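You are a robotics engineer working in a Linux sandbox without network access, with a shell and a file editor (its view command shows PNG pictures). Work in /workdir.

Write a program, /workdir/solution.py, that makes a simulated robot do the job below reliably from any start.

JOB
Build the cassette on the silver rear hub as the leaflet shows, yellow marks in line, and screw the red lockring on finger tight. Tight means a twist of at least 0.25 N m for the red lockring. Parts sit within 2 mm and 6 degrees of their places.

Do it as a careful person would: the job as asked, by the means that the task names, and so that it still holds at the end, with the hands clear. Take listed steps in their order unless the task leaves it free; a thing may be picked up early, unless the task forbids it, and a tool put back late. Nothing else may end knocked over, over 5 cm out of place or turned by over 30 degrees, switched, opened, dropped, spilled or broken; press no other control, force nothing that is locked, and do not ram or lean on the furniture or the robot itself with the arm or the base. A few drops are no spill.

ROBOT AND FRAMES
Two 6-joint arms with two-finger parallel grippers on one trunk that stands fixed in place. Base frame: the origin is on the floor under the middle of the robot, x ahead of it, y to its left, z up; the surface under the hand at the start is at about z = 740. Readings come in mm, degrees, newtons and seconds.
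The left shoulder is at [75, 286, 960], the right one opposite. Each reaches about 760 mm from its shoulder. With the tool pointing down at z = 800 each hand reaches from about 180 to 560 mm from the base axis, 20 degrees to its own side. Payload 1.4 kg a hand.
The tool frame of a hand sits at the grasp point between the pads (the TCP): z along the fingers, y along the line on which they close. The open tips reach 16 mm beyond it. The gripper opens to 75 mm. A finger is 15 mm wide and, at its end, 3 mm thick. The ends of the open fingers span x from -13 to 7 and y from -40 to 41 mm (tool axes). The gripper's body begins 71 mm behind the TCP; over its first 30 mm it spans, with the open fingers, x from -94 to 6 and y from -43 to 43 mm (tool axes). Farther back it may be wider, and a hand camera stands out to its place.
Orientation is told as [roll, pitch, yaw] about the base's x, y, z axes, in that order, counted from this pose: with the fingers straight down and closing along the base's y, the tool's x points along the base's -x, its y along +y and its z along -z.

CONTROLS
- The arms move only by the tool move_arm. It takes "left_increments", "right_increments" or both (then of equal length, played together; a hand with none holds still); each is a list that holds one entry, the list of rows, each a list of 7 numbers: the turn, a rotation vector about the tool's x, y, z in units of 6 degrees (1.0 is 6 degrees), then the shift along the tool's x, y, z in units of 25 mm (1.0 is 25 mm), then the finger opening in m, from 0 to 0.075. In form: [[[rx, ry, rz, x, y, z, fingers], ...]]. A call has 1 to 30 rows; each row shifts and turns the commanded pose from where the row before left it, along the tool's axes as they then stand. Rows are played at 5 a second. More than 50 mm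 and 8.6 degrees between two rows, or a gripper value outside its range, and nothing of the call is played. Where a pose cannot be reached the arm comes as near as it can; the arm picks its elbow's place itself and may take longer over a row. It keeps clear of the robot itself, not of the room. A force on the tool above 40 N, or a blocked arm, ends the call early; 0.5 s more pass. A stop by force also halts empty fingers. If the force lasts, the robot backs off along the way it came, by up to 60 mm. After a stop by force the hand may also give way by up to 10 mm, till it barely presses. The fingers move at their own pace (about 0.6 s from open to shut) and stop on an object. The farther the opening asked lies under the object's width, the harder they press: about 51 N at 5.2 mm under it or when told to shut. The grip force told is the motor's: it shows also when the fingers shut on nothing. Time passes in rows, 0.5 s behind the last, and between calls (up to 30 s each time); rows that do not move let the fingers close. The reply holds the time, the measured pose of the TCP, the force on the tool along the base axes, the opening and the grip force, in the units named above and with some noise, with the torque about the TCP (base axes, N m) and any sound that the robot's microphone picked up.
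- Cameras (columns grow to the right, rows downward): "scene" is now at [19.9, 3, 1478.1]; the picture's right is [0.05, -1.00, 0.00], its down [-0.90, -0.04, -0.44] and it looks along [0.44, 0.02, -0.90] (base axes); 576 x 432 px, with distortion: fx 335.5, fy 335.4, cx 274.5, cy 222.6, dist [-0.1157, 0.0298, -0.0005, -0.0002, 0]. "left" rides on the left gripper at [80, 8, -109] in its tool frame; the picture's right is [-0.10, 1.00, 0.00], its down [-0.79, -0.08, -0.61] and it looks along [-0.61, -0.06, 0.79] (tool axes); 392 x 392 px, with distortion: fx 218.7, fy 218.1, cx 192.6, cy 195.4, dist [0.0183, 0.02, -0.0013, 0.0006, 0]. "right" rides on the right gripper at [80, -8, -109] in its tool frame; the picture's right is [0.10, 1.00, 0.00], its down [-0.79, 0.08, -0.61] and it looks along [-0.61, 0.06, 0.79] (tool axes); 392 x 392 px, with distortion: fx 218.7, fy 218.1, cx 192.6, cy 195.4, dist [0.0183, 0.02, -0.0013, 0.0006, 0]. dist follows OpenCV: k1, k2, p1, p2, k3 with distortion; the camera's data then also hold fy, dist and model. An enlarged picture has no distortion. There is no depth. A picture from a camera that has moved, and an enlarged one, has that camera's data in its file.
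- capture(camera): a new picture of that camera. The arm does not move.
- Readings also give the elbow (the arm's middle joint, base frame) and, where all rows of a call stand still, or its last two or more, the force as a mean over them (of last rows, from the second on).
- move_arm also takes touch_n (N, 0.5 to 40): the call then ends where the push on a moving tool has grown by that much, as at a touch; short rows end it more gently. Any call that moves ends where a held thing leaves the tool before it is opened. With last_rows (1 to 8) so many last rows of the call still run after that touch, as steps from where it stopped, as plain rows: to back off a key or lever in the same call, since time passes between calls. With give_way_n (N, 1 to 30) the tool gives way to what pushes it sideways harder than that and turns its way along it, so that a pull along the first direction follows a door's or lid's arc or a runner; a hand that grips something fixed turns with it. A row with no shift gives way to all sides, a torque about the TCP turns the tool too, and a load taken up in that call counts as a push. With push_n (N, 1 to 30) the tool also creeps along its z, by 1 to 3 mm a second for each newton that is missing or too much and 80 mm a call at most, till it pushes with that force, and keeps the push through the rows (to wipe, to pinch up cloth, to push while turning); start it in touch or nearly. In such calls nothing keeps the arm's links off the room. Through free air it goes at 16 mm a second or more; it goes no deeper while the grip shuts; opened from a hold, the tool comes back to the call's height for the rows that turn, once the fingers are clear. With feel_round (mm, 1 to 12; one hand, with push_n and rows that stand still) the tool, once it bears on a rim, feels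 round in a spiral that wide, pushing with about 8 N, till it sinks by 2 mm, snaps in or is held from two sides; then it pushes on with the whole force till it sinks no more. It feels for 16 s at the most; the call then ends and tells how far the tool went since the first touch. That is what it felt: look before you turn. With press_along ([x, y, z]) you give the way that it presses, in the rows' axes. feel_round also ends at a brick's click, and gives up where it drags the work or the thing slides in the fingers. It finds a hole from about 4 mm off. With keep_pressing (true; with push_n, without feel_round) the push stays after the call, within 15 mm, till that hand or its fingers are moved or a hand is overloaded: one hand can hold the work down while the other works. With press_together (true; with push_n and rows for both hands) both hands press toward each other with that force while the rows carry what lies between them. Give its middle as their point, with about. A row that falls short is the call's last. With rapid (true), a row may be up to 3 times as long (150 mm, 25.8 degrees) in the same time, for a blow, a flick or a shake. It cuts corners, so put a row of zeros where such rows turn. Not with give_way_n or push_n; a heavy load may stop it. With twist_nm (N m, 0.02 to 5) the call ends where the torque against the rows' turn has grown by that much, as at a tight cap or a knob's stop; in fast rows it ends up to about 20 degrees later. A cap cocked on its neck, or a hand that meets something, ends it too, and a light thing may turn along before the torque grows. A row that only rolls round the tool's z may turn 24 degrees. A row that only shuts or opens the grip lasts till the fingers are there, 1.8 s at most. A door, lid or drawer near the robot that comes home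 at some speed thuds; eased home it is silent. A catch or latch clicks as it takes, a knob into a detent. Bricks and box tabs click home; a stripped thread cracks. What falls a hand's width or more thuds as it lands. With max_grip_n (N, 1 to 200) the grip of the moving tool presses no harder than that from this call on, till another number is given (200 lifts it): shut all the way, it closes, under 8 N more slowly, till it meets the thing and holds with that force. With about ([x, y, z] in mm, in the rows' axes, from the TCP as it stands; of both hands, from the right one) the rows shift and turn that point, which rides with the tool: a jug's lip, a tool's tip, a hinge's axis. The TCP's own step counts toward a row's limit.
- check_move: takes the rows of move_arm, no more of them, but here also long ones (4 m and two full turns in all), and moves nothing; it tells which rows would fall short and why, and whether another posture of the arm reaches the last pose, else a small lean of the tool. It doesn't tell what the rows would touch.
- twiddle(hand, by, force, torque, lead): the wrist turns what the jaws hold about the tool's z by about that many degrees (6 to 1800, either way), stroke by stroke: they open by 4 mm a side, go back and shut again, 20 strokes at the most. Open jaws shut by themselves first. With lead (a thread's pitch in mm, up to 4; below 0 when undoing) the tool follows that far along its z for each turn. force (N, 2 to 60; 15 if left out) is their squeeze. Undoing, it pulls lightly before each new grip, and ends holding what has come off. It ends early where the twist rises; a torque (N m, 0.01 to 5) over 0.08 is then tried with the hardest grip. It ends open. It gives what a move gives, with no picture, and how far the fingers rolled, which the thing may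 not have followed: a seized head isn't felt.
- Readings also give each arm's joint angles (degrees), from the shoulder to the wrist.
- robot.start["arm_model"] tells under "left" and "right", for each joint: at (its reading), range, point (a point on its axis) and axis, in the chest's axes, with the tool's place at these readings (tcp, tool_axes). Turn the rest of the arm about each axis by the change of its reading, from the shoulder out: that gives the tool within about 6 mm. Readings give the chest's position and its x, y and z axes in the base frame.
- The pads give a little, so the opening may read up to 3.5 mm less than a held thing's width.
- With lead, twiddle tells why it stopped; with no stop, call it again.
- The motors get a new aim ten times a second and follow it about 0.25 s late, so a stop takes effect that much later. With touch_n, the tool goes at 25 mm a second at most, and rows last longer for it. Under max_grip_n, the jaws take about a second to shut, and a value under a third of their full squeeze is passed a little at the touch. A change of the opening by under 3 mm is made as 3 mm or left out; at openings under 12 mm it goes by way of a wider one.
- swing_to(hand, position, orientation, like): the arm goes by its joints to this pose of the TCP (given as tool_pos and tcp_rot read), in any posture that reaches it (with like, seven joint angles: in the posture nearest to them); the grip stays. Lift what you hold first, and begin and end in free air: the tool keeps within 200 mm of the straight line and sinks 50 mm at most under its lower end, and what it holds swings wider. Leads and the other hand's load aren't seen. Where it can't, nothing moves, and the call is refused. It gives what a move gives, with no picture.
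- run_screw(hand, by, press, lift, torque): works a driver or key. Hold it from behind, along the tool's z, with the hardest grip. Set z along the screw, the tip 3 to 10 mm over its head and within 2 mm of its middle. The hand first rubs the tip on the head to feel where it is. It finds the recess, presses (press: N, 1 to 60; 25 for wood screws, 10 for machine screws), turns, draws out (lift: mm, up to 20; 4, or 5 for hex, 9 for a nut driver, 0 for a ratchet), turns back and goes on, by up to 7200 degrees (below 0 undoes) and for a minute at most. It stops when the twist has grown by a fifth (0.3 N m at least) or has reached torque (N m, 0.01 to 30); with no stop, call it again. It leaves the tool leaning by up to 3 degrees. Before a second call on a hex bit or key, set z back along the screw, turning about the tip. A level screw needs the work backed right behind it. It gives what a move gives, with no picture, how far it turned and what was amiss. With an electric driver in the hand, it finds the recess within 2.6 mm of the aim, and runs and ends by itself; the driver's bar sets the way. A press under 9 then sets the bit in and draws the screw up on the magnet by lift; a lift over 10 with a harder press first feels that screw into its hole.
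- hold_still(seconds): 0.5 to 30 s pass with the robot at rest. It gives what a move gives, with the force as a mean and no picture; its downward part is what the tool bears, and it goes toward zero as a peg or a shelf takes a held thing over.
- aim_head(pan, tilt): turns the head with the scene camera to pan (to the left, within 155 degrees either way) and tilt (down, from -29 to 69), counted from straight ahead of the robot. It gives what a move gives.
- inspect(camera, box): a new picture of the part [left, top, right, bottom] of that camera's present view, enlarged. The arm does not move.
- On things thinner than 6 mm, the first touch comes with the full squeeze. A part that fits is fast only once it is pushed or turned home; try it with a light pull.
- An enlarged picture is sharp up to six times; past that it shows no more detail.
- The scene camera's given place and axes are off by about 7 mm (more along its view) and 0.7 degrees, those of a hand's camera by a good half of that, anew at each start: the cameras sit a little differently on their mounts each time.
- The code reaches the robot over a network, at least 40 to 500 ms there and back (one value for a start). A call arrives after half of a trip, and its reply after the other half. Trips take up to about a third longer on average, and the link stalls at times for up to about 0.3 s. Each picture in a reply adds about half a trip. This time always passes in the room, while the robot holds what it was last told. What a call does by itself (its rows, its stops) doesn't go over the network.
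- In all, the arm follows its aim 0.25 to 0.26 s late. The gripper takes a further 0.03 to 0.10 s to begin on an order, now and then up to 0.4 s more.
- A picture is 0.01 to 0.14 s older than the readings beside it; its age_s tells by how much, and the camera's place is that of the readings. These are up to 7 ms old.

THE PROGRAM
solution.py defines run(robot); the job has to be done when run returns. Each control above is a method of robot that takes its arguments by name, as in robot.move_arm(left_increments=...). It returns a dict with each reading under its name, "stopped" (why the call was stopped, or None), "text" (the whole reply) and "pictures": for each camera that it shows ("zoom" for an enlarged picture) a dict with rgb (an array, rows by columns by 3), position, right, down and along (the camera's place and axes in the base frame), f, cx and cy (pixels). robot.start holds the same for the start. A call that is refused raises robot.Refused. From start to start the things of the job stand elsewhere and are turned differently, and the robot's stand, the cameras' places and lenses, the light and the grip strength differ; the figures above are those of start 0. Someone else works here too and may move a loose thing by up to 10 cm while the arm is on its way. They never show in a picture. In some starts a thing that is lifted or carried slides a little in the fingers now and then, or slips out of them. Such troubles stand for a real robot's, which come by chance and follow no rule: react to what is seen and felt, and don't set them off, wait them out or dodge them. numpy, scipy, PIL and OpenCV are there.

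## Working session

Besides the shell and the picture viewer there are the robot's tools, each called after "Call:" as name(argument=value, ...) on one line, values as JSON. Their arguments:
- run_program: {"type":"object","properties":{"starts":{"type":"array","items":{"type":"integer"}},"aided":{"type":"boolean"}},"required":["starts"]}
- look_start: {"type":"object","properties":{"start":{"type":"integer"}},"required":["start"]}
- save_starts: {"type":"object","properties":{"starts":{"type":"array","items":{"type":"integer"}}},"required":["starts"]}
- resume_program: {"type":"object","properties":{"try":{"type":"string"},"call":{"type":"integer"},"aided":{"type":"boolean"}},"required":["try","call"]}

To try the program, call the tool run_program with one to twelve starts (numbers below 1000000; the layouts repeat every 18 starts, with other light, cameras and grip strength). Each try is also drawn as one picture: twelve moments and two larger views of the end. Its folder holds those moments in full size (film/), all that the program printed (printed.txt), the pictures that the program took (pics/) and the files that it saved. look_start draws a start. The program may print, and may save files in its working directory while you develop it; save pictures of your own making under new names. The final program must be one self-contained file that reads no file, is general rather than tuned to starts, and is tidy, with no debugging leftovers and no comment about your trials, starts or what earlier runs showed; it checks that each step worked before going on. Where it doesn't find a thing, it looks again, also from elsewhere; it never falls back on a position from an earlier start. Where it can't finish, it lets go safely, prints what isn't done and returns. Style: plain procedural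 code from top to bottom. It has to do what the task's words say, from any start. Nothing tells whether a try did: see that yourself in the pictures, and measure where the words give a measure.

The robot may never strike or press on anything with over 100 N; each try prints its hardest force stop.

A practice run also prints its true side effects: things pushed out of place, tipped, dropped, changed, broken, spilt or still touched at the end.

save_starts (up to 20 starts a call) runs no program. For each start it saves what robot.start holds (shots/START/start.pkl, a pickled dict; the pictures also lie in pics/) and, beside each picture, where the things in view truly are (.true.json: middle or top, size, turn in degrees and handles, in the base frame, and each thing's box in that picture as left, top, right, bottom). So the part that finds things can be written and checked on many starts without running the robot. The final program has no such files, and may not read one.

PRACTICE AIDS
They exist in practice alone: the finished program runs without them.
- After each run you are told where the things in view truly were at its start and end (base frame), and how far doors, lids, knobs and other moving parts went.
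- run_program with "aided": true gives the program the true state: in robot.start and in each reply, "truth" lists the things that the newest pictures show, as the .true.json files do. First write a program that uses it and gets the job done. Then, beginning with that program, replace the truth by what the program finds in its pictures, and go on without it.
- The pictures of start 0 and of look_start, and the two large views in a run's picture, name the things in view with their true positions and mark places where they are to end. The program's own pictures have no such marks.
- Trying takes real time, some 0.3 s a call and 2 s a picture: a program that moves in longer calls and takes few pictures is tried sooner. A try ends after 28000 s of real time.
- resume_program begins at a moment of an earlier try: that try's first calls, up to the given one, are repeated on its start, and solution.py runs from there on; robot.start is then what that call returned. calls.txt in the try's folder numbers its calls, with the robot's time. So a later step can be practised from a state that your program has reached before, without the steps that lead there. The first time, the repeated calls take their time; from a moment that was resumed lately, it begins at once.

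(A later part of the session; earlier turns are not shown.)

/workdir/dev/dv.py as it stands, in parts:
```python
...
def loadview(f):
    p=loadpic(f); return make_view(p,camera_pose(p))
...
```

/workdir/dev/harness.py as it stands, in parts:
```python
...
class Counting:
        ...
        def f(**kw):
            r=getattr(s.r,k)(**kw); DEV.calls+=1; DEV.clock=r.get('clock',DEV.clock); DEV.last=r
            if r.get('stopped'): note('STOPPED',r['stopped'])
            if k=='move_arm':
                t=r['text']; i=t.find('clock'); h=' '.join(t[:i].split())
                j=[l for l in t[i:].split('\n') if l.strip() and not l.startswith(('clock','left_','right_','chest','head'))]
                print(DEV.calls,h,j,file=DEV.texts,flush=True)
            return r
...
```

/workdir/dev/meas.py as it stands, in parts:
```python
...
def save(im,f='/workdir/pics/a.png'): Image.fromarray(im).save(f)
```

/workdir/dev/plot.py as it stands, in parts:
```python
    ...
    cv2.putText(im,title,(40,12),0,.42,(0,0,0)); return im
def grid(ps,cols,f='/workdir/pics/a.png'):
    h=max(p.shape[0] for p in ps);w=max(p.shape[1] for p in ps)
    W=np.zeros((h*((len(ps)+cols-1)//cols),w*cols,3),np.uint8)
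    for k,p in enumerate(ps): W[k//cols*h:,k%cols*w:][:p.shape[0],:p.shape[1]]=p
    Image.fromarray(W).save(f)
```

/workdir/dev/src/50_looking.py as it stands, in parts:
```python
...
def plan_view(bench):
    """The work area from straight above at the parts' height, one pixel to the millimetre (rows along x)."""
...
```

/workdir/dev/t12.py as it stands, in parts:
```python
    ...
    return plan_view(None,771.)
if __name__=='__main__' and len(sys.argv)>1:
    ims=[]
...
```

Call:
run_program(starts=[60,61,62,63,69,73], aided=true)

```text
start 60: the program ran to its end; ended at 1193 s after 626 calls; force stops 0; side effects: none; picture: runs/044_start60/film.png
truly, at the start (base frame, mm): twenty-eight-tooth sprocket middle [550.0, 270.0, 770.0], turned -78.0 degrees; black spacer ring middle [375.0, -180.0, 772.0], turned -90.0 degrees; twenty-four-tooth sprocket middle [555.0, 115.0, 770.0], turned -105.0 degrees; black spacer ring middle [375.0, -255.0, 772.0], turned -90.0 degrees; twenty-one-tooth sprocket middle [390.0, 280.0, 770.0], turned -70.0 degrees; black spacer ring middle [375.0, -330.0, 772.0], turned -90.0 degrees; nineteen-tooth sprocket middle [405.0, 155.0, 770.0], turned -98.0 degrees; black spacer ring middle [460.0, -180.0, 772.0], turned -90.0 degrees; seventeen-tooth sprocket middle [565.0, -195.0, 770.0], turned -76.0 degrees; black spacer ring middle [460.0, -255.0, 772.0], turned -90.0 degrees; fifteen-tooth sprocket middle [390.0, 45.0, 770.0], turned -108.0 degrees; black spacer ring middle [460.0, -330.0, 772.0], turned -90.0 degrees; thirteen-tooth sprocket middle [570.0, -390.0, 770.0], turned -81.0 degrees; eleven-tooth sprocket middle [570.0, -298.0, 771.0], turned -102.0 degrees; red lockring middle [425.0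, -405.0, 766.0], turned -90.0 degrees
truly, at the end (base frame, mm): twenty-eight-tooth sprocket middle [551.0, 270.0, 770.0], turned -78.0 degrees; black spacer ring middle [375.0, -180.0, 772.0], turned -90.0 degrees; twenty-four-tooth sprocket middle [559.0, 116.0, 771.0], turned -104.0 degrees; black spacer ring middle [375.0, -255.0, 772.0], turned -90.0 degrees; twenty-one-tooth sprocket middle [407.0, 284.0, 768.0], turned -67.0 degrees; black spacer ring middle [375.0, -330.0, 772.0], turned -90.0 degrees; nineteen-tooth sprocket middle [411.0, 155.0, 771.0], turned 14.0 degrees; black spacer ring middle [460.0, -180.0, 772.0], turned -90.0 degrees; seventeen-tooth sprocket middle [565.0, -195.0, 770.0], turned -76.0 degrees; black spacer ring middle [460.0, -255.0, 772.0], turned -90.0 degrees; fifteen-tooth sprocket middle [390.0, 45.0, 770.0], turned -108.0 degrees; black spacer ring middle [460.0, -330.0, 772.0], turned -90.0 degrees; thirteen-tooth sprocket middle [570.0, -390.0, 770.0], turned -81.0 degrees; eleven-tooth sprocket middle [570.0, -298.0, 771.0], turned -102.0 degrees; red lockring middle [425.0, -405.0, 766.0], turned -90.0 degrees; silver rear hub middle [535.0, -55.0, 819.0], turned -90.0 degrees

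start 61: the program ran to its end; ended at 701 s after 468 calls; force stops 0; side effects: none; picture: runs/044_start61/film.png
truly, at the start (base frame, mm): twenty-eight-tooth sprocket middle [500.0, 270.0, 770.0], turned -78.0 degrees; black spacer ring middle [325.0, -180.0, 772.0], turned -90.0 degrees; twenty-four-tooth sprocket middle [505.0, 115.0, 770.0], turned -105.0 degrees; black spacer ring middle [325.0, -255.0, 772.0], turned -90.0 degrees; twenty-one-tooth sprocket middle [340.0, 280.0, 770.0], turned -70.0 degrees; black spacer ring middle [325.0, -330.0, 772.0], turned -90.0 degrees; nineteen-tooth sprocket middle [355.0, 155.0, 770.0], turned -98.0 degrees; black spacer ring middle [410.0, -180.0, 772.0], turned -90.0 degrees; seventeen-tooth sprocket middle [515.0, -195.0, 770.0], turned -76.0 degrees; black spacer ring middle [410.0, -255.0, 772.0], turned -90.0 degrees; fifteen-tooth sprocket middle [340.0, 45.0, 770.0], turned -108.0 degrees; black spacer ring middle [410.0, -330.0, 772.0], turned -90.0 degrees; thirteen-tooth sprocket middle [520.0, -390.0, 770.0], turned -81.0 degrees; eleven-tooth sprocket middle [520.0, -298.0, 771.0], turned -102.0 degrees; red lockring middle [375.0, -405.0, 766.0], turned -90.0 degrees; cassette job board middle [425.0, -55.0, 756.0], turned -90.0 degrees
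truly, at the end (base frame, mm): twenty-eight-tooth sprocket middle [500.0, 270.0, 770.0], turned -78.0 degrees; black spacer ring middle [325.0, -180.0, 772.0], turned -90.0 degrees; twenty-four-tooth sprocket middle [505.0, 115.0, 770.0], turned -105.0 degrees; black spacer ring middle [325.0, -255.0, 772.0], turned -90.0 degrees; twenty-one-tooth sprocket middle [340.0, 280.0, 770.0], turned -70.0 degrees; black spacer ring middle [325.0, -330.0, 772.0], turned -90.0 degrees; nineteen-tooth sprocket middle [355.0, 155.0, 770.0], turned -98.0 degrees; black spacer ring middle [422.0, -173.0, 765.0], turned -82.0 degrees; seventeen-tooth sprocket middle [515.0, -195.0, 770.0], turned -76.0 degrees; black spacer ring middle [410.0, -255.0, 772.0], turned -90.0 degrees; fifteen-tooth sprocket middle [349.0, 38.0, 768.0], turned -110.0 degrees; black spacer ring middle [410.0, -330.0, 772.0], turned -90.0 degrees; thirteen-tooth sprocket middle [520.0, -389.0, 770.0], turned -81.0 degrees; eleven-tooth sprocket middle [520.0, -297.0, 771.0], turned -93.0 degrees; red lockring middle [375.0, -405.0, 766.0], turned -90.0 degrees

start 62: the program ran to its end; ended at 549 s after 323 calls; force stops 0; side effects: none; picture: runs/044_start62/film.png
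truly, at the start (base frame, mm): twenty-eight-tooth sprocket middle [550.0, 370.0, 770.0], turned -78.0 degrees; black spacer ring middle [375.0, -80.0, 772.0], turned -90.0 degrees; twenty-four-tooth sprocket middle [555.0, 215.0, 770.0], turned -105.0 degrees; black spacer ring middle [375.0, -155.0, 772.0], turned -90.0 degrees; twenty-one-tooth sprocket middle [390.0, 380.0, 770.0], turned -70.0 degrees; black spacer ring middle [375.0, -230.0, 772.0], turned -90.0 degrees; nineteen-tooth sprocket middle [405.0, 255.0, 770.0], turned -98.0 degrees; black spacer ring middle [460.0, -80.0, 772.0], turned -90.0 degrees; seventeen-tooth sprocket middle [565.0, -95.0, 770.0], turned -76.0 degrees; black spacer ring middle [460.0, -155.0, 772.0], turned -90.0 degrees; fifteen-tooth sprocket middle [390.0, 145.0, 770.0], turned -108.0 degrees; black spacer ring middle [460.0, -230.0, 772.0], turned -90.0 degrees; thirteen-tooth sprocket middle [570.0, -290.0, 770.0], turned -81.0 degrees; eleven-tooth sprocket middle [570.0, -198.0, 771.0], turned -102.0 degrees; red lockring middle [425.0, -305.0, 766.0], turned -90.0 degrees; cassette job board middle [475.0, 45.0, 756.0], turned -90.0 degrees
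truly, at the end (base frame, mm): twenty-eight-tooth sprocket middle [550.0, 370.0, 770.0], turned -78.0 degrees; black spacer ring middle [375.0, -80.0, 772.0], turned -90.0 degrees; twenty-four-tooth sprocket middle [555.0, 215.0, 770.0], turned -105.0 degrees; black spacer ring middle [375.0, -155.0, 772.0], turned -90.0 degrees; twenty-one-tooth sprocket middle [390.0, 380.0, 770.0], turned -70.0 degrees; black spacer ring middle [375.0, -230.0, 772.0], turned -90.0 degrees; nineteen-tooth sprocket middle [405.0, 255.0, 770.0], turned -98.0 degrees; black spacer ring middle [460.0, -80.0, 772.0], turned -90.0 degrees; seventeen-tooth sprocket middle [569.0, -28.0, 765.0], turned -83.0 degrees; black spacer ring middle [460.0, -155.0, 772.0], turned -90.0 degrees; fifteen-tooth sprocket middle [390.0, 145.0, 770.0], turned -108.0 degrees; black spacer ring middle [460.0, -230.0, 772.0], turned -90.0 degrees; thirteen-tooth sprocket middle [570.0, -290.0, 770.0], turned -81.0 degrees; eleven-tooth sprocket middle [570.0, -198.0, 771.0], turned -102.0 degrees; red lockring middle [425.0, -305.0, 766.0], turned -90.0 degrees

start 63: the program ran to its end; ended at 607 s after 332 calls; force stops 0; side effects: none; picture: runs/044_start63/film.png
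truly, at the start (base frame, mm): twenty-eight-tooth sprocket middle [550.0, 320.0, 770.0], turned -78.0 degrees; black spacer ring middle [375.0, -130.0, 772.0], turned -90.0 degrees; twenty-four-tooth sprocket middle [555.0, 165.0, 770.0], turned -105.0 degrees; black spacer ring middle [375.0, -205.0, 772.0], turned -90.0 degrees; twenty-one-tooth sprocket middle [390.0, 330.0, 770.0], turned -70.0 degrees; black spacer ring middle [375.0, -280.0, 772.0], turned -90.0 degrees; nineteen-tooth sprocket middle [405.0, 205.0, 770.0], turned -98.0 degrees; black spacer ring middle [460.0, -130.0, 772.0], turned -90.0 degrees; seventeen-tooth sprocket middle [565.0, -145.0, 770.0], turned -76.0 degrees; black spacer ring middle [460.0, -205.0, 772.0], turned -90.0 degrees; fifteen-tooth sprocket middle [390.0, 95.0, 770.0], turned -108.0 degrees; black spacer ring middle [460.0, -280.0, 772.0], turned -90.0 degrees; thirteen-tooth sprocket middle [570.0, -340.0, 770.0], turned -81.0 degrees; eleven-tooth sprocket middle [570.0, -248.0, 771.0], turned -102.0 degrees; red lockring middle [425.0, -355.0, 766.0], turned -90.0 degrees; cassette job board middle [475.0, -5.0, 756.0], turned -90.0 degrees
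truly, at the end (base frame, mm): twenty-eight-tooth sprocket middle [550.0, 320.0, 770.0], turned -78.0 degrees; black spacer ring middle [375.0, -130.0, 772.0], turned -90.0 degrees; twenty-four-tooth sprocket middle [555.0, 165.0, 770.0], turned -105.0 degrees; black spacer ring middle [375.0, -205.0, 772.0], turned -90.0 degrees; twenty-one-tooth sprocket middle [389.0, 330.0, 770.0], turned -68.0 degrees; black spacer ring middle [375.0, -280.0, 772.0], turned -90.0 degrees; nineteen-tooth sprocket middle [409.0, 206.0, 771.0], turned -97.0 degrees; black spacer ring middle [460.0, -130.0, 772.0], turned -90.0 degrees; seventeen-tooth sprocket middle [565.0, -145.0, 770.0], turned -76.0 degrees; black spacer ring middle [460.0, -205.0, 772.0], turned -90.0 degrees; fifteen-tooth sprocket middle [420.0, 76.0, 763.0], turned -106.0 degrees; black spacer ring middle [460.0, -280.0, 772.0], turned -90.0 degrees; thirteen-tooth sprocket middle [570.0, -340.0, 770.0], turned -81.0 degrees; eleven-tooth sprocket middle [570.0, -248.0, 771.0], turned -102.0 degrees; red lockring middle [425.0, -355.0, 766.0], turned -90.0 degrees

start 69: the program ran to its end; ended at 226 s after 186 calls; force stops 0; side effects: none; picture: runs/044_start69/film.png
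truly, at the start (base frame, mm): twenty-eight-tooth sprocket middle [450.0, 270.0, 770.0], turned -78.0 degrees; black spacer ring middle [275.0, -180.0, 772.0], turned -90.0 degrees; twenty-four-tooth sprocket middle [455.0, 115.0, 770.0], turned -105.0 degrees; black spacer ring middle [275.0, -255.0, 772.0], turned -90.0 degrees; twenty-one-tooth sprocket middle [290.0, 280.0, 770.0], turned -70.0 degrees; black spacer ring middle [275.0, -330.0, 772.0], turned -90.0 degrees; nineteen-tooth sprocket middle [305.0, 155.0, 770.0], turned -98.0 degrees; black spacer ring middle [360.0, -180.0, 772.0], turned -90.0 degrees; seventeen-tooth sprocket middle [465.0, -195.0, 770.0], turned -76.0 degrees; black spacer ring middle [360.0, -255.0, 772.0], turned -90.0 degrees; fifteen-tooth sprocket middle [290.0, 45.0, 770.0], turned -108.0 degrees; black spacer ring middle [360.0, -330.0, 772.0], turned -90.0 degrees; thirteen-tooth sprocket middle [470.0, -390.0, 770.0], turned -81.0 degrees; eleven-tooth sprocket middle [470.0, -298.0, 771.0], turned -102.0 degrees; red lockring middle [325.0, -405.0, 766.0], turned -90.0 degrees; cassette job board middle [375.0, -55.0, 756.0], turned -90.0 degrees
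truly, at the end (base frame, mm): twenty-eight-tooth sprocket middle [450.0, 270.0, 770.0], turned -78.0 degrees; black spacer ring middle [275.0, -180.0, 772.0], turned -90.0 degrees; twenty-four-tooth sprocket middle [455.0, 115.0, 770.0], turned -105.0 degrees; black spacer ring middle [275.0, -255.0, 772.0], turned -90.0 degrees; twenty-one-tooth sprocket middle [290.0, 280.0, 770.0], turned -70.0 degrees; black spacer ring middle [275.0, -330.0, 772.0], turned -90.0 degrees; nineteen-tooth sprocket middle [305.0, 155.0, 770.0], turned -98.0 degrees; black spacer ring middle [360.0, -180.0, 772.0], turned -90.0 degrees; seventeen-tooth sprocket middle [466.0, -132.0, 764.0], turned -84.0 degrees; black spacer ring middle [360.0, -255.0, 772.0], turned -90.0 degrees; fifteen-tooth sprocket middle [290.0, 45.0, 770.0], turned -108.0 degrees; black spacer ring middle [360.0, -330.0, 772.0], turned -90.0 degrees; thirteen-tooth sprocket middle [470.0, -390.0, 770.0], turned -81.0 degrees; eleven-tooth sprocket middle [470.0, -298.0, 771.0], turned -102.0 degrees; red lockring middle [325.0, -405.0, 766.0], turned -90.0 degrees

start 73: the program ran to its end; ended at 843 s after 569 calls; force stops 0; side effects: none; picture: runs/044_start73/film.png
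truly, at the start (base frame, mm): twenty-eight-tooth sprocket middle [500.0, 320.0, 770.0], turned -78.0 degrees; black spacer ring middle [325.0, -130.0, 772.0], turned -90.0 degrees; twenty-four-tooth sprocket middle [505.0, 165.0, 770.0], turned -105.0 degrees; black spacer ring middle [325.0, -205.0, 772.0], turned -90.0 degrees; twenty-one-tooth sprocket middle [340.0, 330.0, 770.0], turned -70.0 degrees; black spacer ring middle [325.0, -280.0, 772.0], turned -90.0 degrees; nineteen-tooth sprocket middle [355.0, 205.0, 770.0], turned -98.0 degrees; black spacer ring middle [410.0, -130.0, 772.0], turned -90.0 degrees; seventeen-tooth sprocket middle [515.0, -145.0, 770.0], turned -76.0 degrees; black spacer ring middle [410.0, -205.0, 772.0], turned -90.0 degrees; fifteen-tooth sprocket middle [340.0, 95.0, 770.0], turned -108.0 degrees; black spacer ring middle [410.0, -280.0, 772.0], turned -90.0 degrees; thirteen-tooth sprocket middle [520.0, -340.0, 770.0], turned -81.0 degrees; eleven-tooth sprocket middle [520.0, -248.0, 771.0], turned -102.0 degrees; red lockring middle [375.0, -355.0, 766.0], turned -90.0 degrees; cassette job board middle [425.0, -5.0, 756.0], turned -90.0 degrees
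truly, at the end (base frame, mm): twenty-eight-tooth sprocket middle [501.0, 321.0, 770.0], turned -78.0 degrees; black spacer ring middle [325.0, -130.0, 772.0], turned -90.0 degrees; twenty-four-tooth sprocket middle [505.0, 165.0, 770.0], turned -105.0 degrees; black spacer ring middle [325.0, -205.0, 772.0], turned -90.0 degrees; twenty-one-tooth sprocket middle [340.0, 330.0, 770.0], turned -71.0 degrees; black spacer ring middle [325.0, -280.0, 772.0], turned -90.0 degrees; nineteen-tooth sprocket middle [359.0, 204.0, 771.0], turned -98.0 degrees; black spacer ring middle [410.0, -130.0, 772.0], turned -90.0 degrees; seventeen-tooth sprocket middle [515.0, -145.0, 770.0], turned -76.0 degrees; black spacer ring middle [410.0, -205.0, 772.0], turned -90.0 degrees; fifteen-tooth sprocket middle [378.0, 70.0, 761.0], turned -105.0 degrees; black spacer ring middle [410.0, -280.0, 772.0], turned -90.0 degrees; thirteen-tooth sprocket middle [520.0, -340.0, 770.0], turned -81.0 degrees; eleven-tooth sprocket middle [520.0, -248.0, 771.0], turned -102.0 degrees; red lockring middle [375.0, -355.0, 766.0], turned -90.0 degrees
```

```bash
cd /workdir; for r in runs/044_*; do echo == $r; grep "DROP\|RESULT\|TROUBLE\|TRUTH\|wall grip\|fallen #" $r/log.txt | cut -c1-135 | sed 's/-tooth sprocket//'; done
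```

```text
== runs/044_start60
[62 114s] DROP 19 7
[63 114s] TRUTH dropped nineteen [462.0, 36.0, 761.0] 111.00 164
[101 186s] fallen #17 0.61 [-3.3 -4.   4.4 -0.6  0.1 -0.1]
[108 203s] wall grip 24.20 25.08
[153 240s] RESULT ok 19 0
[154 240s] TRUTH after nineteen [411.0, 154.0, 771.0] 15.00 166
[173 333s] DROP 24 3
[174 333s] TRUTH dropped twenty-four [539.0, 89.0, 767.0] -111.00 20
[174 333s] TRUTH dropped nineteen [411.0, 154.0, 771.0] 15.00 166
[223 451s] fallen #39 0.88 [-2.7 -2.9  2.2  0.  -0.2 -0.3]
[232 473s] wall grip 33.30 35.15
[285 503s] RESULT ok 24 0
[286 503s] TRUTH after twenty-four [559.0, 116.0, 771.0] -104.00 8
[286 503s] TRUTH after nineteen [411.0, 154.0, 771.0] 15.00 166
[307 627s] DROP 28 5
[308 627s] TRUTH dropped twenty-eight [535.0, 248.0, 768.0] -80.00 18
[308 627s] TRUTH dropped twenty-four [559.0, 116.0, 771.0] -104.00 7
[308 627s] TRUTH dropped nineteen [411.0, 154.0, 771.0] 14.00 166
[368 730s] fallen #64 0.85 [-1.  -0.4  2.1  0.5  0.  -0.3]
[373 743s] wall grip 41.40 43.21
[429 780s] RESULT ok 28 0
[430 780s] TRUTH after twenty-four [559.0, 116.0, 771.0] -104.00 7
[430 780s] TRUTH after nineteen [411.0, 154.0, 771.0] 14.00 166
[449 873s] DROP 21 3
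[450 873s] TRUTH dropped twenty-four [559.0, 116.0, 771.0] -104.00 7
[450 873s] TRUTH dropped twenty-one [408.0, 285.0, 768.0] -67.00 24
[450 873s] TRUTH dropped nineteen [411.0, 155.0, 771.0] 14.00 166
[506 973s] fallen #87 0.89 [-2.4 -3.3  2.6 -0.1  0.4 -0.3]
[513 990s] wall grip 0.00 29.11
[515 994s] TROUBLE the fingers missed the fallen 21
[516 994s] TRUTH trouble twenty-four [559.0, 116.0, 771.0] -104.00 7
[516 994s] TRUTH trouble twenty-one [407.0, 284.0, 768.0] -67.00 24
[516 994s] TRUTH trouble nineteen [411.0, 155.0, 771.0] 14.00 165
[570 1092s] fallen #96 0.89 [-2.8 -3.3  2.8 -0.   0.5 -0.3]
[570 1092s] TROUBLE neither hand can get at the fallen 21
[571 1092s] TRUTH trouble twenty-four [559.0, 116.0, 771.0] -104.00 7
[571 1092s] TRUTH trouble twenty-one [407.0, 284.0, 768.0] -67.00 24
[571 1092s] TRUTH trouble nineteen [411.0, 155.0, 771.0] 14.00 165
[625 1190s] fallen #102 0.89 [-2.9 -3.4  3.2 -0.   0.5 -0.3]
[625 1190s] TROUBLE neither hand can get at the fallen 21
[626 1190s] TRUTH trouble twenty-four [559.0, 116.0, 771.0] -104.00 7
[626 1190s] TRUTH trouble twenty-one [407.0, 284.0, 768.0] -67.00 24
[626 1190s] TRUTH trouble nineteen [411.0, 155.0, 771.0] 14.00 165
[626 1190s] RESULT failed 21
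== runs/044_start61
[60 94s] DROP 13 7
[133 251s] fallen #22 0.81 [-4.4  3.4  0.2  0.2  0.1  0.1]
[144 275s] wall grip 10.80 13.03
[187 314s] RESULT ok 13 0
[206 358s] DROP spacer 3
[207 358s] TRUTH dropped black spacer ring [422.0, -173.0, 765.0] -82.00 46
[279 399s] RESULT ok spacer 0
[280 399s] TRUTH after black spacer ring [422.0, -173.0, 765.0] -82.00 46
[298 456s] DROP 15 3
[299 456s] TRUTH dropped black spacer ring [422.0, -173.0, 765.0] -82.00 46
[299 456s] TRUTH dropped fifteen [349.0, 38.0, 768.0] -110.00 34
[299 456s] TRUTH dropped cassette job board [425.0, -55.0, 756.0] -90.00 0
[344 476s] TROUBLE neither hand can get at the fallen 15
[345 476s] TRUTH trouble black spacer ring [422.0, -173.0, 765.0] -82.00 46
[345 476s] TRUTH trouble fifteen [349.0, 38.0, 768.0] -110.00 34
[468 651s] RESULT missing 15
== runs/044_start62
[71 129s] DROP 17 7
[72 129s] TRUTH dropped seventeen [569.0, -28.0, 765.0] -83.00 24
[201 288s] TROUBLE neither hand can get at the fallen 17
[202 288s] TRUTH trouble seventeen [569.0, -28.0, 765.0] -83.00 24
[323 489s] RESULT missing 17
== runs/044_start63
[65 106s] DROP 19 4
[66 106s] TRUTH dropped nineteen [425.0, 190.0, 767.0] -93.00 25
[111 174s] fallen #21 0.89 [-2.6 -2.8  3.2 -0.1 -0.5  0.1]
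[118 192s] wall grip 22.70 25.08
[167 226s] RESULT ok 19 0
[168 226s] TRUTH after nineteen [409.0, 206.0, 771.0] -97.00 8
[184 301s] DROP 15 5
[185 301s] TRUTH dropped nineteen [409.0, 206.0, 771.0] -97.00 8
[185 301s] TRUTH dropped fifteen [420.0, 76.0, 763.0] -106.00 25
[185 301s] TRUTH dropped cassette job board [475.0, -5.0, 756.0] -90.00 0
[332 506s] RESULT missing 15
== runs/044_start69
[76 126s] DROP 17 7
[77 126s] TRUTH dropped seventeen [466.0, -132.0, 764.0] -84.00 23
[186 198s] RESULT missing 17
== runs/044_start73
[71 112s] DROP 19 4
[72 112s] TRUTH dropped nineteen [381.0, 181.0, 764.0] -94.00 21
[114 167s] fallen #23 0.86 [-3.7  0.1  3.2  0.3  0.3 -0.1]
[116 172s] fallen #24 0.87 [ 0.2  0.4  0.5 -0.1 -0.  -0.1]
[125 193s] wall grip 23.80 25.08
[179 225s] RESULT ok 19 0
[180 225s] TRUTH after nineteen [359.0, 204.0, 771.0] -98.00 8
[199 307s] DROP 28 4
[200 307s] TRUTH dropped twenty-eight [498.0, 285.0, 767.0] -85.00 17
[200 307s] TRUTH dropped nineteen [359.0, 204.0, 771.0] -98.00 8
[255 385s] fallen #53 0.86 [ 0.1 -3.2  1.8  0.5 -0.  -0.3]
[257 392s] fallen #54 0.84 [-1.6  1.8  0.5  0.4 -0.1 -0.1]
[262 404s] wall grip 42.90 43.21
[310 431s] RESULT ok 28 0
[311 431s] TRUTH after nineteen [359.0, 204.0, 771.0] -98.00 8
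[333 510s] DROP 15 6
[334 510s] TRUTH dropped nineteen [359.0, 204.0, 771.0] -98.00 8
[334 510s] TRUTH dropped fifteen [378.0, 70.0, 761.0] -105.00 20
[480 714s] TROUBLE neither hand can get at the fallen 15
[481 714s] TRUTH trouble nineteen [359.0, 204.0, 771.0] -98.00 8
[481 714s] TRUTH trouble fifteen [378.0, 70.0, 761.0] -105.00 20
[524 758s] TROUBLE neither hand can get at the fallen 15
[525 758s] TRUTH trouble nineteen [359.0, 204.0, 771.0] -98.00 8
[525 758s] TRUTH trouble fifteen [378.0, 70.0, 761.0] -105.00 20
[568 796s] TROUBLE neither hand can get at the fallen 15
[569 796s] TRUTH trouble nineteen [359.0, 204.0, 771.0] -98.00 8
[569 796s] TRUTH trouble fifteen [378.0, 70.0, 761.0] -105.00 20
[569 796s] RESULT failed 15
```

```bash
cd /workdir; cat > dev/t20.py <<'E'
from dv import *
import re,os
def plans(run):
    R=f'/workdir/runs/{run}'; calls=[l.strip() for l in open(R+'/calls.txt')]
    return R,calls
R,c=plans('044_start69'); print(len(c)); print('\n'.join(x[:110] for x in c[74:92])); print(sorted(os.listdir(R+'/pics'))[150:170])
E
cd dev; python3 t20.py; cd ..; for r in 61 62 63 69 73; do echo == $r; grep "tipped\|found 1[57] " runs/044_start$r/log.txt | cut -c1-100 | tail -24 | awk 'NR%1==0' | head -12; done
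```

```text
186
75 124.5 s move_arm
76 125.7 s move_arm
77 125.9 s capture
78 131.1 s move_arm
79 134.7 s move_arm
80 141.2 s move_arm
81 144.9 s move_arm
82 146.0 s aim_head
83 146.1 s capture
84 146.3 s inspect
85 146.6 s inspect
86 146.8 s inspect
87 147.1 s inspect
88 147.3 s inspect
89 147.5 s inspect
90 147.8 s inspect
91 148.0 s inspect
92 148.2 s inspect
['116_zoom.json', '116_zoom.png', '117_zoom.json', '117_zoom.png', '118_zoom.json', '118_zoom.png', '119_zoom.json', '119_zoom.png', '120_zoom.json', '120_zoom.png', '121_zoom.json', '121_zoom.png', '123_zoom.json', '123_zoom.png', '124_zoom.json', '124_zoom.png', '125_zoom.json', '125_zoom.png', '126_zoom.json', '126_zoom.png']
== 61
[385 539s] tipped #72 0.37 0.53 [343.4  44.5 769.8] 10.52
[386 539s] tipped #73 0.19 0.25 [327.6 253.6 771.8] 11.79
[402 599s] found 17 [ 515.5 -192.8  779.6] -165.79 0.00 0.85
[406 599s] found 15 [ 521.3 -391.1  778.5] -124.47 0.00 0.27
[420 599s] tipped #74 0.10 0.12 [533.  194.5 776.5] 16.87
[421 599s] tipped #75 0.20 0.37 [487.8 299.4 770.8] 25.69
[422 599s] tipped #76 0.20 0.49 [516.2 132.3 772.5] 21.31
[422 599s] found 15 [516.2 132.3 772.5] -143.54 21.31 0.49
[423 599s] tipped #77 0.39 0.41 [ 632.9 -217.6  768.4] 32.53
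[424 599s] tipped #78 0.40 0.50 [ 415.6 -178.1  771.4] 8.65
[425 599s] tipped #79 0.23 0.24 [278.3 318.9 768.4] 26.40
[426 599s] tipped #80 0.16 0.21 [202.6 469.1 766.2] 29.43
== 62
[240 356s] tipped #48 0.63 0.52 [379.8 -75.9 770.9] 11.77
[241 356s] tipped #49 0.25 0.34 [658.  -98.4 769.7] 34.28
[242 356s] tipped #50 0.26 0.25 [564.6 -16.2 769.8] 9.26
[243 356s] tipped #51 0.28 0.40 [376.1 362.  773.6] 11.52
[262 422s] found 17 [389.6 149.3 778.9] 48.00 0.00 0.27
[263 422s] found 15 [384.7 149.  780.4] 162.66 0.00 0.83
[276 422s] tipped #52 0.06 0.08 [540.1 290.3 768.3] 19.31
[277 422s] tipped #53 0.07 0.13 [528.9 288.3 777.1] 33.36
[277 422s] found 17 [528.2 287.3 775.1] 42.60 0.00 0.07
[278 422s] tipped #54 0.63 0.66 [ 376.6 -227.5  779.3] 3.34
[279 422s] tipped #55 0.33 0.49 [567.4 -87.6 773.8] 7.99
[280 422s] tipped #56 0.63 0.73 [ 375.3 -151.8  780.9] 3.66
== 63
[256 425s] found 17 [ 568.  -152.4  769.5] -166.12 0.00 0.83
[261 425s] found 15 [523.5 285.1 767.7] 63.24 0.00 0.33
[274 425s] tipped #51 0.30 0.89 [412.9 198.9 770.2] 8.36
[275 425s] tipped #52 0.20 0.34 [526.9 327.1 752.5] 8.76
[276 425s] tipped #53 0.30 0.44 [539.4 292.5 758.9] 23.86
[277 425s] tipped #54 0.11 0.17 [590.8 235.4 765.8] 18.26
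[277 425s] found 15 [539.4 292.5 758.9] 74.61 23.86 0.44
[279 425s] tipped #55 0.65 0.76 [ 380.2 -137.6  769.7] 3.41
[280 425s] tipped #56 0.40 0.48 [404.1  89.4 749.7] 9.90
[281 425s] tipped #57 0.37 0.45 [402.8  87.7 757.7] 12.70
[282 425s] tipped #58 0.29 0.39 [685.6 154.3 757.4] 33.22
[301 506s] found 17 [ 568.9 -150.5  770.6] -166.13 0.00 0.82
== 69
[24 19s] found 17 [ 460.5 -201.   781.9] -166.33 0.00 0.85
[25 19s] found 15 [287.4  40.  779.9] 161.67 0.00 0.92
[39 19s] tipped #1 0.66 0.72 [ 359.1 -262.7  778.8] 3.21
[42 19s] tipped #2 0.34 0.55 [496.3 251.8 770.1] 7.98
[43 19s] tipped #3 0.32 0.46 [626.6 120.4 775.1] 28.22
[44 19s] tipped #4 0.25 0.28 [264.1 264.  773.1] 4.71
[45 19s] tipped #5 0.20 0.27 [232.1 313.4 770.8] 13.81
[100 146s] found 17 [286.5  43.5 776.3] 167.91 0.00 0.29
[101 146s] found 15 [287.5  40.  779.7] 161.68 0.00 0.92
[114 146s] tipped #22 0.09 0.10 [419.6 183.3 771.7] 9.71
[114 146s] found 17 [435.4 174.3 781.4] 77.75 0.00 0.09
[115 146s] tipped #23 0.65 0.72 [ 358.9 -262.6  779. ] 3.20
== 73
[437 630s] tipped #91 0.33 0.32 [463.  318.4 766.8] 9.55
[438 630s] tipped #92 0.18 0.26 [282.4 353.1 761.4] 23.41
[456 714s] found 17 [ 521.4 -157.9  775.7] -166.19 0.00 0.83
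[461 714s] found 15 [534.3 292.7 774.1] 72.86 0.00 0.27
[475 714s] tipped #93 0.28 0.88 [366.2 191.6 775.1] 7.72
[476 714s] tipped #94 0.28 0.80 [482.2 319.1 761.2] 23.33
[476 714s] found 15 [482.2 319.1 761.2] -17.41 23.33 0.80
[477 714s] tipped #95 0.65 0.76 [ 419.5 -295.5  772.8] 2.84
[478 714s] tipped #96 0.29 0.31 [376.2  60.4 770.3] 11.81
[479 714s] tipped #97 0.27 0.43 [318.3 310.7 767.4] 7.77
[480 714s] tipped #98 0.25 0.34 [ 644.9 -173.   762.9] 32.99
[500 758s] found 17 [ 519.5 -159.   774.9] -166.12 0.00 0.83
```

```bash
cd /workdir; cat > dev/t20.py <<'E'
from dv import *
import re,os
def plan_at(run,call):
    """plan view built from the 8 zooms after the first aim_head at or after this call"""
    R=f'/workdir/runs/{run}'; calls=[l.split() for l in open(R+'/calls.txt')]
    n=next(int(c[0]) for c in calls if int(c[0])>=call and c[-1]=='aim_head')
    views=[loadview(f'{R}/pics/{k:03d}_zoom.png') for k in range(n+2,n+10)]
    it=iter(views); global look
    keep=look; look=lambda *a: next(it)
    import dv; old=dv.look; dv.look=look
    p=dv.plan_view(None); dv.look=old
    return p,views
CASES=[('044_start61',207),('044_start61',299),('044_start62',72),('044_start63',185),('044_start69',77),('044_start73',334)]
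if __name__=='__main__':
    ims=[]
    for (run,call),c in zip(CASES,[(422,-173),(349,38),(569,-28),(420,76),(466,-132),(378,70)]):
        a,_=plan_at(run,0); b,_=plan_at(run,call)
        d=np.abs(np.log((cv2.GaussianBlur(a,(0,0),1)+10)/(cv2.GaussianBlur(b,(0,0),1)+10))).mean(2)
        r,q=c[0]-190,c[1]+560; s=np.s_[max(r-110,0):r+110,q-110:q+110]
        ims.append(np.vstack([b[s][::-1,::-1],np.repeat((d[s][::-1,::-1]*400).clip(0,255)[...,None],3,2)]))
    Image.fromarray(np.hstack(ims).astype(np.uint8)).save('/workdir/pics/a.png')
E
cd dev; ls ../runs/044_start69/pics | sed -n 1,12p | tr '\n' ' '; sed -n 8,14p ../runs/044_start69/calls.txt; python3 t20.py
```

```text
000_left.json 000_left.png 000_right.json 000_right.png 000_scene.json 000_scene.png 007_zoom.json 007_zoom.png 008_zoom.json 008_zoom.png 009_zoom.json 009_zoom.png 8 17.6 s inspect
9 19.2 s aim_head
10 19.4 s capture
11 19.6 s inspect
12 19.9 s inspect
13 20.1 s inspect
14 20.4 s inspectTraceback (most recent call last):
  File "/workdir/dev/t20.py", line 17, in <module>
    a,_=plan_at(run,0); b,_=plan_at(run,call)
        ~~~~~~~^^^^^^^
  File "/workdir/dev/t20.py", line 7, in plan_at
    views=[loadview(f'{R}/pics/{k:03d}_zoom.png') for k in range(n+2,n+10)]
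           ~~~~~~~~^^^^^^^^^^^^^^^^^^^^^^^^^^^^^^
  File "/workdir/dev/dv.py", line 12, in loadview
    p=loadpic(f); return make_view(p,camera_pose(p))
  File "/workdir/dev/dv.py", line 8, in loadpic
    p=json.load(open(f.replace('.png','.json')))
                ~~~~^^^^^^^^^^^^^^^^^^^^^^^^^^^
FileNotFoundError: [Errno 2] No such file or directory: '/workdir/runs/044_start61/pics/011_zoom.json'
```

View /workdir/pics/a.png

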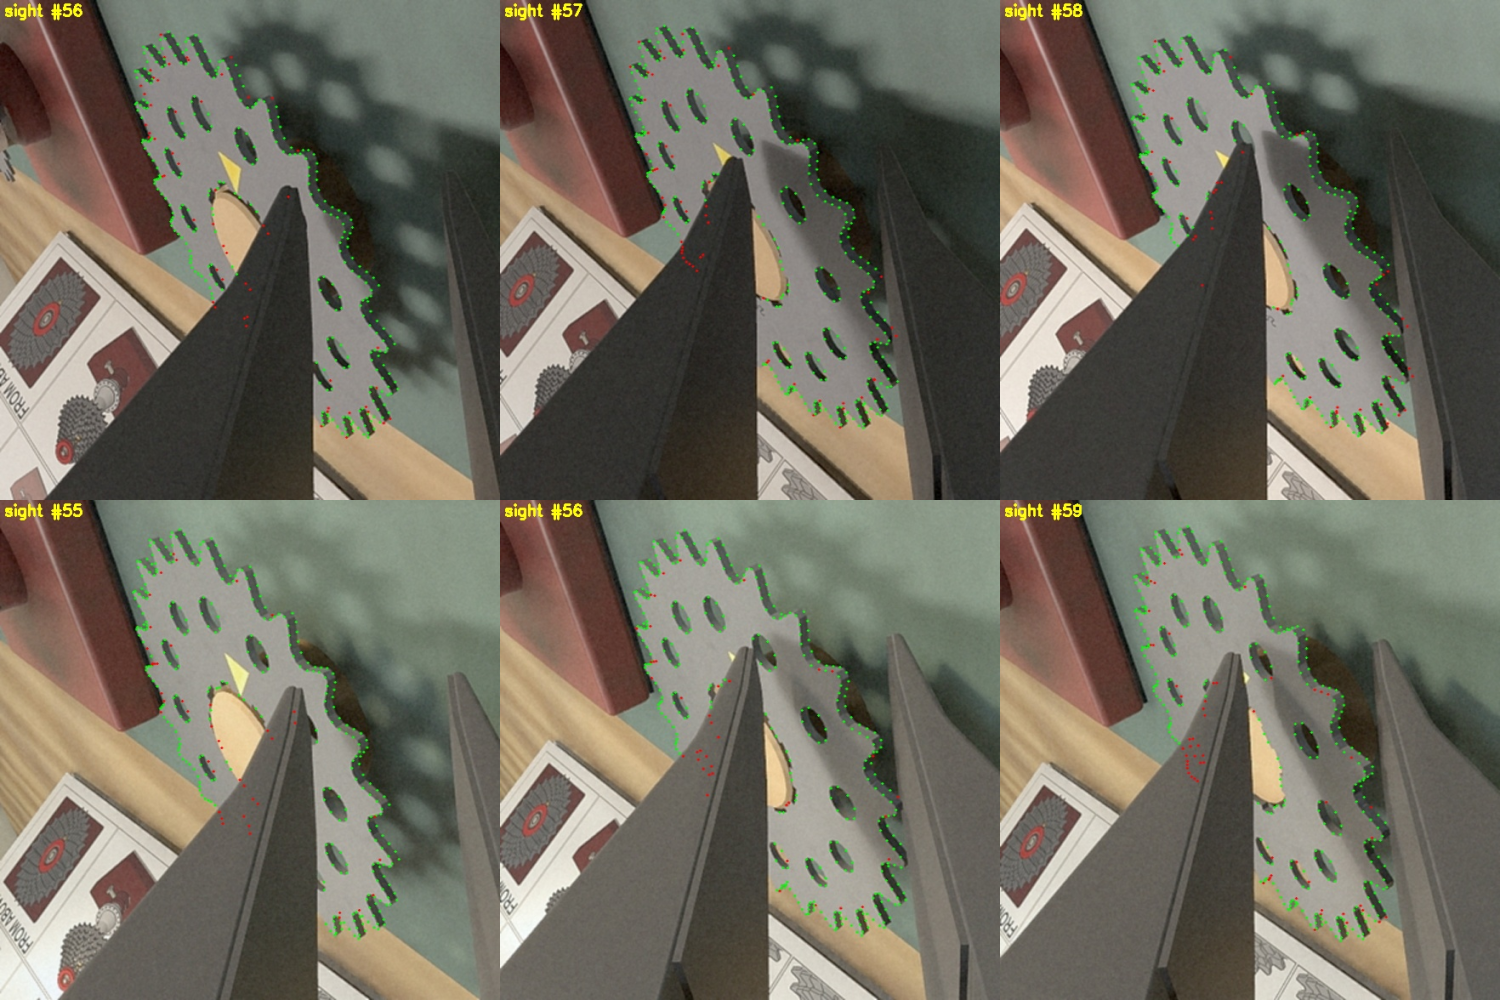

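```bash
cd /workdir; ls runs/044_start69/pics | grep png | tr '\n' ' ' | cut -c1-1500
```

```text
000_left.png 000_right.png 000_scene.png 007_zoom.png 008_zoom.png 009_zoom.png 010_zoom.png 013_scene.png 014_zoom.png 015_zoom.png 016_zoom.png 017_zoom.png 018_zoom.png 019_zoom.png 020_zoom.png 021_zoom.png 022_zoom.png 023_zoom.png 024_zoom.png 025_zoom.png 026_zoom.png 027_zoom.png 029_zoom.png 030_zoom.png 031_zoom.png 032_zoom.png 033_zoom.png 034_zoom.png 035_zoom.png 036_zoom.png 037_zoom.png 038_zoom.png 039_zoom.png 040_zoom.png 041_zoom.png 042_zoom.png 043_zoom.png 045_zoom.png 046_zoom.png 047_zoom.png 048_zoom.png 050_zoom.png 051_zoom.png 054_zoom.png 055_zoom.png 056_zoom.png 060_zoom.png 061_zoom.png 062_zoom.png 067_zoom.png 068_zoom.png 069_zoom.png 072_zoom.png 075_zoom.png 077_zoom.png 080_zoom.png 082_zoom.png 085_zoom.png 087_zoom.png 093_scene.png 101_scene.png 102_zoom.png 103_zoom.png 104_zoom.png 105_zoom.png 106_zoom.png 107_zoom.png 108_zoom.png 109_zoom.png 110_zoom.png 111_zoom.png 112_zoom.png 113_zoom.png 114_zoom.png 115_zoom.png 116_zoom.png 117_zoom.png 118_zoom.png 119_zoom.png 120_zoom.png 121_zoom.png 123_zoom.png 124_zoom.png 125_zoom.png 126_zoom.png 127_zoom.png 128_zoom.png 129_zoom.png 130_zoom.png 131_zoom.png 132_zoom.png 133_zoom.png 134_zoom.png 136_zoom.png 137_zoom.png 138_zoom.png 139_zoom.png 142_scene.png 143_zoom.png 144_zoom.png 145_zoom.png 146_zoom.png 147_zoom.png 148_zoom.png 149_zoom.png 150_zoom.png 151_zoom.png 152_zoom.png 153_zoom.png 154_zoom.png 155_zoom.png 156_zoom.png 157_zoom.png 158_zoom.png 159_zoom.png
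```

```bash
cd /workdir/dev; python3 - <<'E'
s=open('t20.py').read()
s=s.replace('''    n=next(int(c[0]) for c in calls if int(c[0])>=call and c[-1]=='aim_head')
    views=[loadview(f'{R}/pics/{k:03d}_zoom.png') for k in range(n+2,n+10)]''','''    n=next(int(c[0]) for c in calls if int(c[0])>=call and c[-1]=='aim_head')
    pics=sorted((f for f in os.listdir(R+'/pics') if f.endswith('png') and not f.startswith('000')),key=lambda f:int(f.split('_')[0]))
    k=sum(c[-1] in('inspect','capture') for c in calls[:n+1])
    views=[loadview(f'{R}/pics/{f}') for f in pics[k:k+8]]''')
open('t20.py','w').write(s)
E
python3 t20.py
```

```text
(no output)
```

View /workdir/pics/a.png

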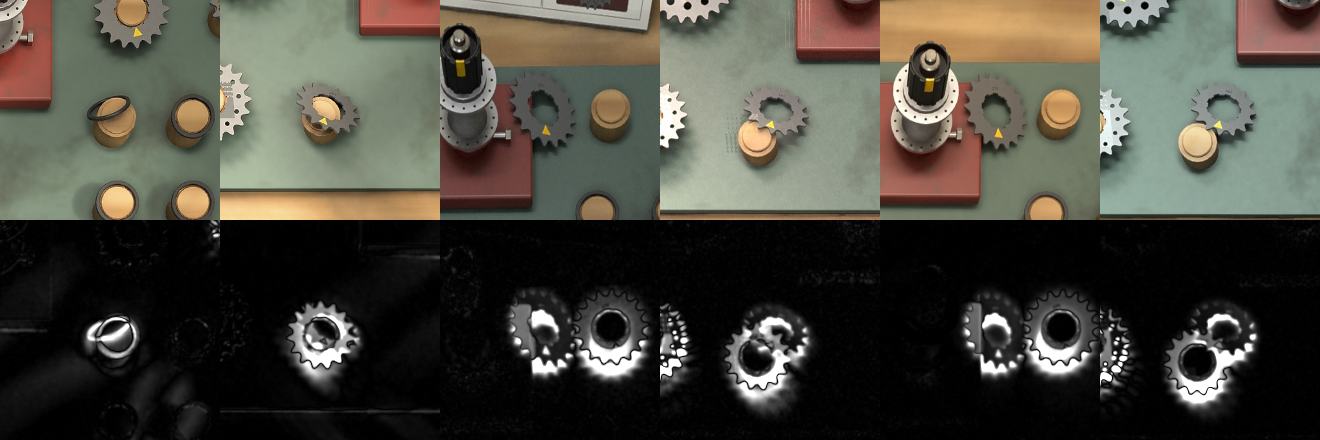

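```bash
cd /workdir; grep "over home\|wall \|DROP" runs/044_start60/log.txt runs/044_start63/log.txt runs/044_start73/log.txt runs/044_start61/log.txt -h | cut -c1-130; grep -h "found spacer" runs/042*/log.txt runs/035*/log.txt | awk '{print $NF}' | sort -n | awk '{a[NR]=$1} END{print a[1],a[2],a[3],a[5],a[10],a[int(NR/4)],a[int(NR/2)],NR}'; grep "found spacer" runs/044_start61/log.txt | sed -n '/^\[2[0-9][0-9] 3/p' | tail -4
```

```text
[62 114s] DROP 19 7
[105 197s] wall [ 1.4  2.3 -2.1  0.1  0.2  0.2]
[107 201s] wall [-1.1  2.3 -0.4  0.2  0.4 -0. ]
[108 203s] wall grip 24.20 25.08
[112 216s] over home #21 0.60 [ 0.1 -2.2 -0.1  0.1  2.1 -3.7] [-3.3 -2.3  8.4  0.3  2.9 -3.7]
[114 221s] over home #22 0.60 [-0.4 -0.1 -0.   0.2  0.6 -0. ] [-2.1  0.4 10.4  0.4  0.7  0.1]
[116 225s] over home #23 0.64 [-0.   0.2 -0.   0.3  0.1  0.1] [-0.1  0.1 11.7  0.3  0.1  0.1]
[173 333s] DROP 24 3
[231 471s] wall [0.4 1.  1.6 0.1 0.  0.4]
[232 473s] wall grip 33.30 35.15
[236 483s] over home #44 0.87 [ 1.5  1.5 -0.   0.  -0.3  1. ] [0.3 1.9 9.8 0.2 0.2 1. ]
[238 487s] over home #45 0.89 [-1.6 -0.2 -0.2  0.1  0.3 -0.1] [ 0.6 -0.1 12.5  0.4  0.  -0.1]
[307 627s] DROP 28 5
[372 740s] wall [-1.7 -1.6 -1.3 -0.1  0.1  0. ]
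[373 743s] wall grip 41.40 43.21
[377 752s] over home #67 0.85 [-0.3 -1.1 -0.1 -0.4  0.2  0.5] [-2.4 -1.5  6.4 -0.5  1.   0.7]
[379 756s] over home #68 0.86 [ 0.4  0.1 -0.  -0.2 -0.1 -0.1] [-1.2 -0.3  9.4 -0.2  0.4  0. ]
[381 760s] over home #69 0.83 [-0.8 -1.1 -0.1  0.1  0.1 -0. ] [-4.5 -0.1  4.7  0.   0.6 -0.1]
[383 764s] over home #70 0.86 [ 0.   0.9 -0.   0.1 -0.   0. ] [-0.6  0.7  8.2  0.   0.2 -0.1]
[449 873s] DROP 21 3
[510 984s] wall [ 0.5 -0.9 -6.8 -0.1 -0.1 -0. ]
[512 988s] wall [ 0.5 -0.9 -6.7 -0.  -0.  -0.2]
[513 990s] wall grip 0.00 29.11
[65 106s] DROP 19 4
[117 189s] wall [-1.   0.6 -0.6 -0.1 -0.1 -0.2]
[118 192s] wall grip 22.70 25.08
[122 202s] over home #25 0.64 [-0.9  2.1 -0.   0.8 -0.5  0.2] [-2.8  1.3  7.3  0.6 -0.4  0. ]
[124 206s] over home #26 0.67 [-0.5 -0.5 -0.1  0.2 -0.1  0.1] [-1.8 -0.6  7.2  0.2  0.1  0. ]
[126 211s] over home #27 0.66 [-0.1 -0.4 -0.   0.2 -0.   0.1] [0.1 0.4 8.9 0.2 0.  0.1]
[184 301s] DROP 15 5
[71 112s] DROP 19 4
[122 187s] wall [-1.  -0.3 -2.   0.   0.4  0. ]
[124 191s] wall [ 1.4 -1.6  2.7 -0.1 -0.   0. ]
[125 193s] wall grip 23.80 25.08
[129 203s] over home #29 0.81 [ 2.5 -1.2 -0.3 -2.1  2.2  2.5] [ 2.8 -1.1 13.  -2.   2.4  2.5]
[131 207s] over home #30 0.82 [-0.2 -0.2 -0.1  0.3  0.3 -0.1] [-1.9  0.8 10.5  0.3  0.5 -0.2]
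[133 211s] over home #31 0.81 [-0.1 -0.5 -0.2  0.2  0.1 -0.1] [ 0.6 -0.6 12.3  0.1  0.  -0.2]
[199 307s] DROP 28 4
[261 402s] wall [ 0.5 -0.5  1.6 -0.4 -0.2 -0. ]
[262 404s] wall grip 42.90 43.21
[266 414s] over home #57 0.86 [ 1.   0.4 -0.4 -0.5  0.8  1.2] [ 0.3  1.1 12.5 -0.2  1.   1.1]
[268 418s] over home #58 0.86 [ 0.2  0.  -0.4  0.1  0.2  0. ] [-0.3  0.3  9.1  0.1  0.   0.3]
[333 510s] DROP 15 6
[60 94s] DROP 13 7
[141 269s] wall [-1.7 -0.7 -1.7  0.   0.2  0.8]
[143 273s] wall [-1.6 -1.  -1.2 -0.   0.2  0. ]
[144 275s] wall grip 10.80 13.03
[148 284s] over home #28 0.78 [ 3.   0.1  0.   0.2 -1.9  2.7] [ 1.7 -0.5  8.6  0.1 -1.6  2.7]
[150 288s] over home #29 0.81 [ 0.9 -0.6  0.1  0.6 -1.2  0.4] [-1.1  0.6  4.9  0.8 -0.7  0.5]
[152 292s] over home #30 0.86 [-0.7 -0.1 -0.1  0.3 -0.  -0.1] [-1.5  1.6  4.9  0.4  0.1 -0. ]
[154 296s] over home #31 0.87 [ 0.1 -0.6  0.   0.  -0.1  0. ] [ 1.1 -0.8  9.1 -0.2 -0.2 -0.1]
[156 300s] over home #32 0.86 [-0.2  1.3 -0.1  0.  -0.1  0.1] [-0.   1.4  7.8  0.2 -0.2  0.2]
[206 358s] DROP spacer 3
[298 456s] DROP 15 3
0.43 0.56 0.59 0.59 0.62 0.69 0.74 286
[275 399s] found spacer [ 326.  -253.4  780.2] -179.87 0.00 0.75
[275 399s] found spacer [ 326.4 -179.1  778.7] -179.57 0.00 0.69
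[275 399s] found spacer [ 412.5 -176.6  779.1] -179.61 0.00 0.37
[279 399s] found spacer [ 414.  -177.4  774.3] -179.57 9.19 0.55
```

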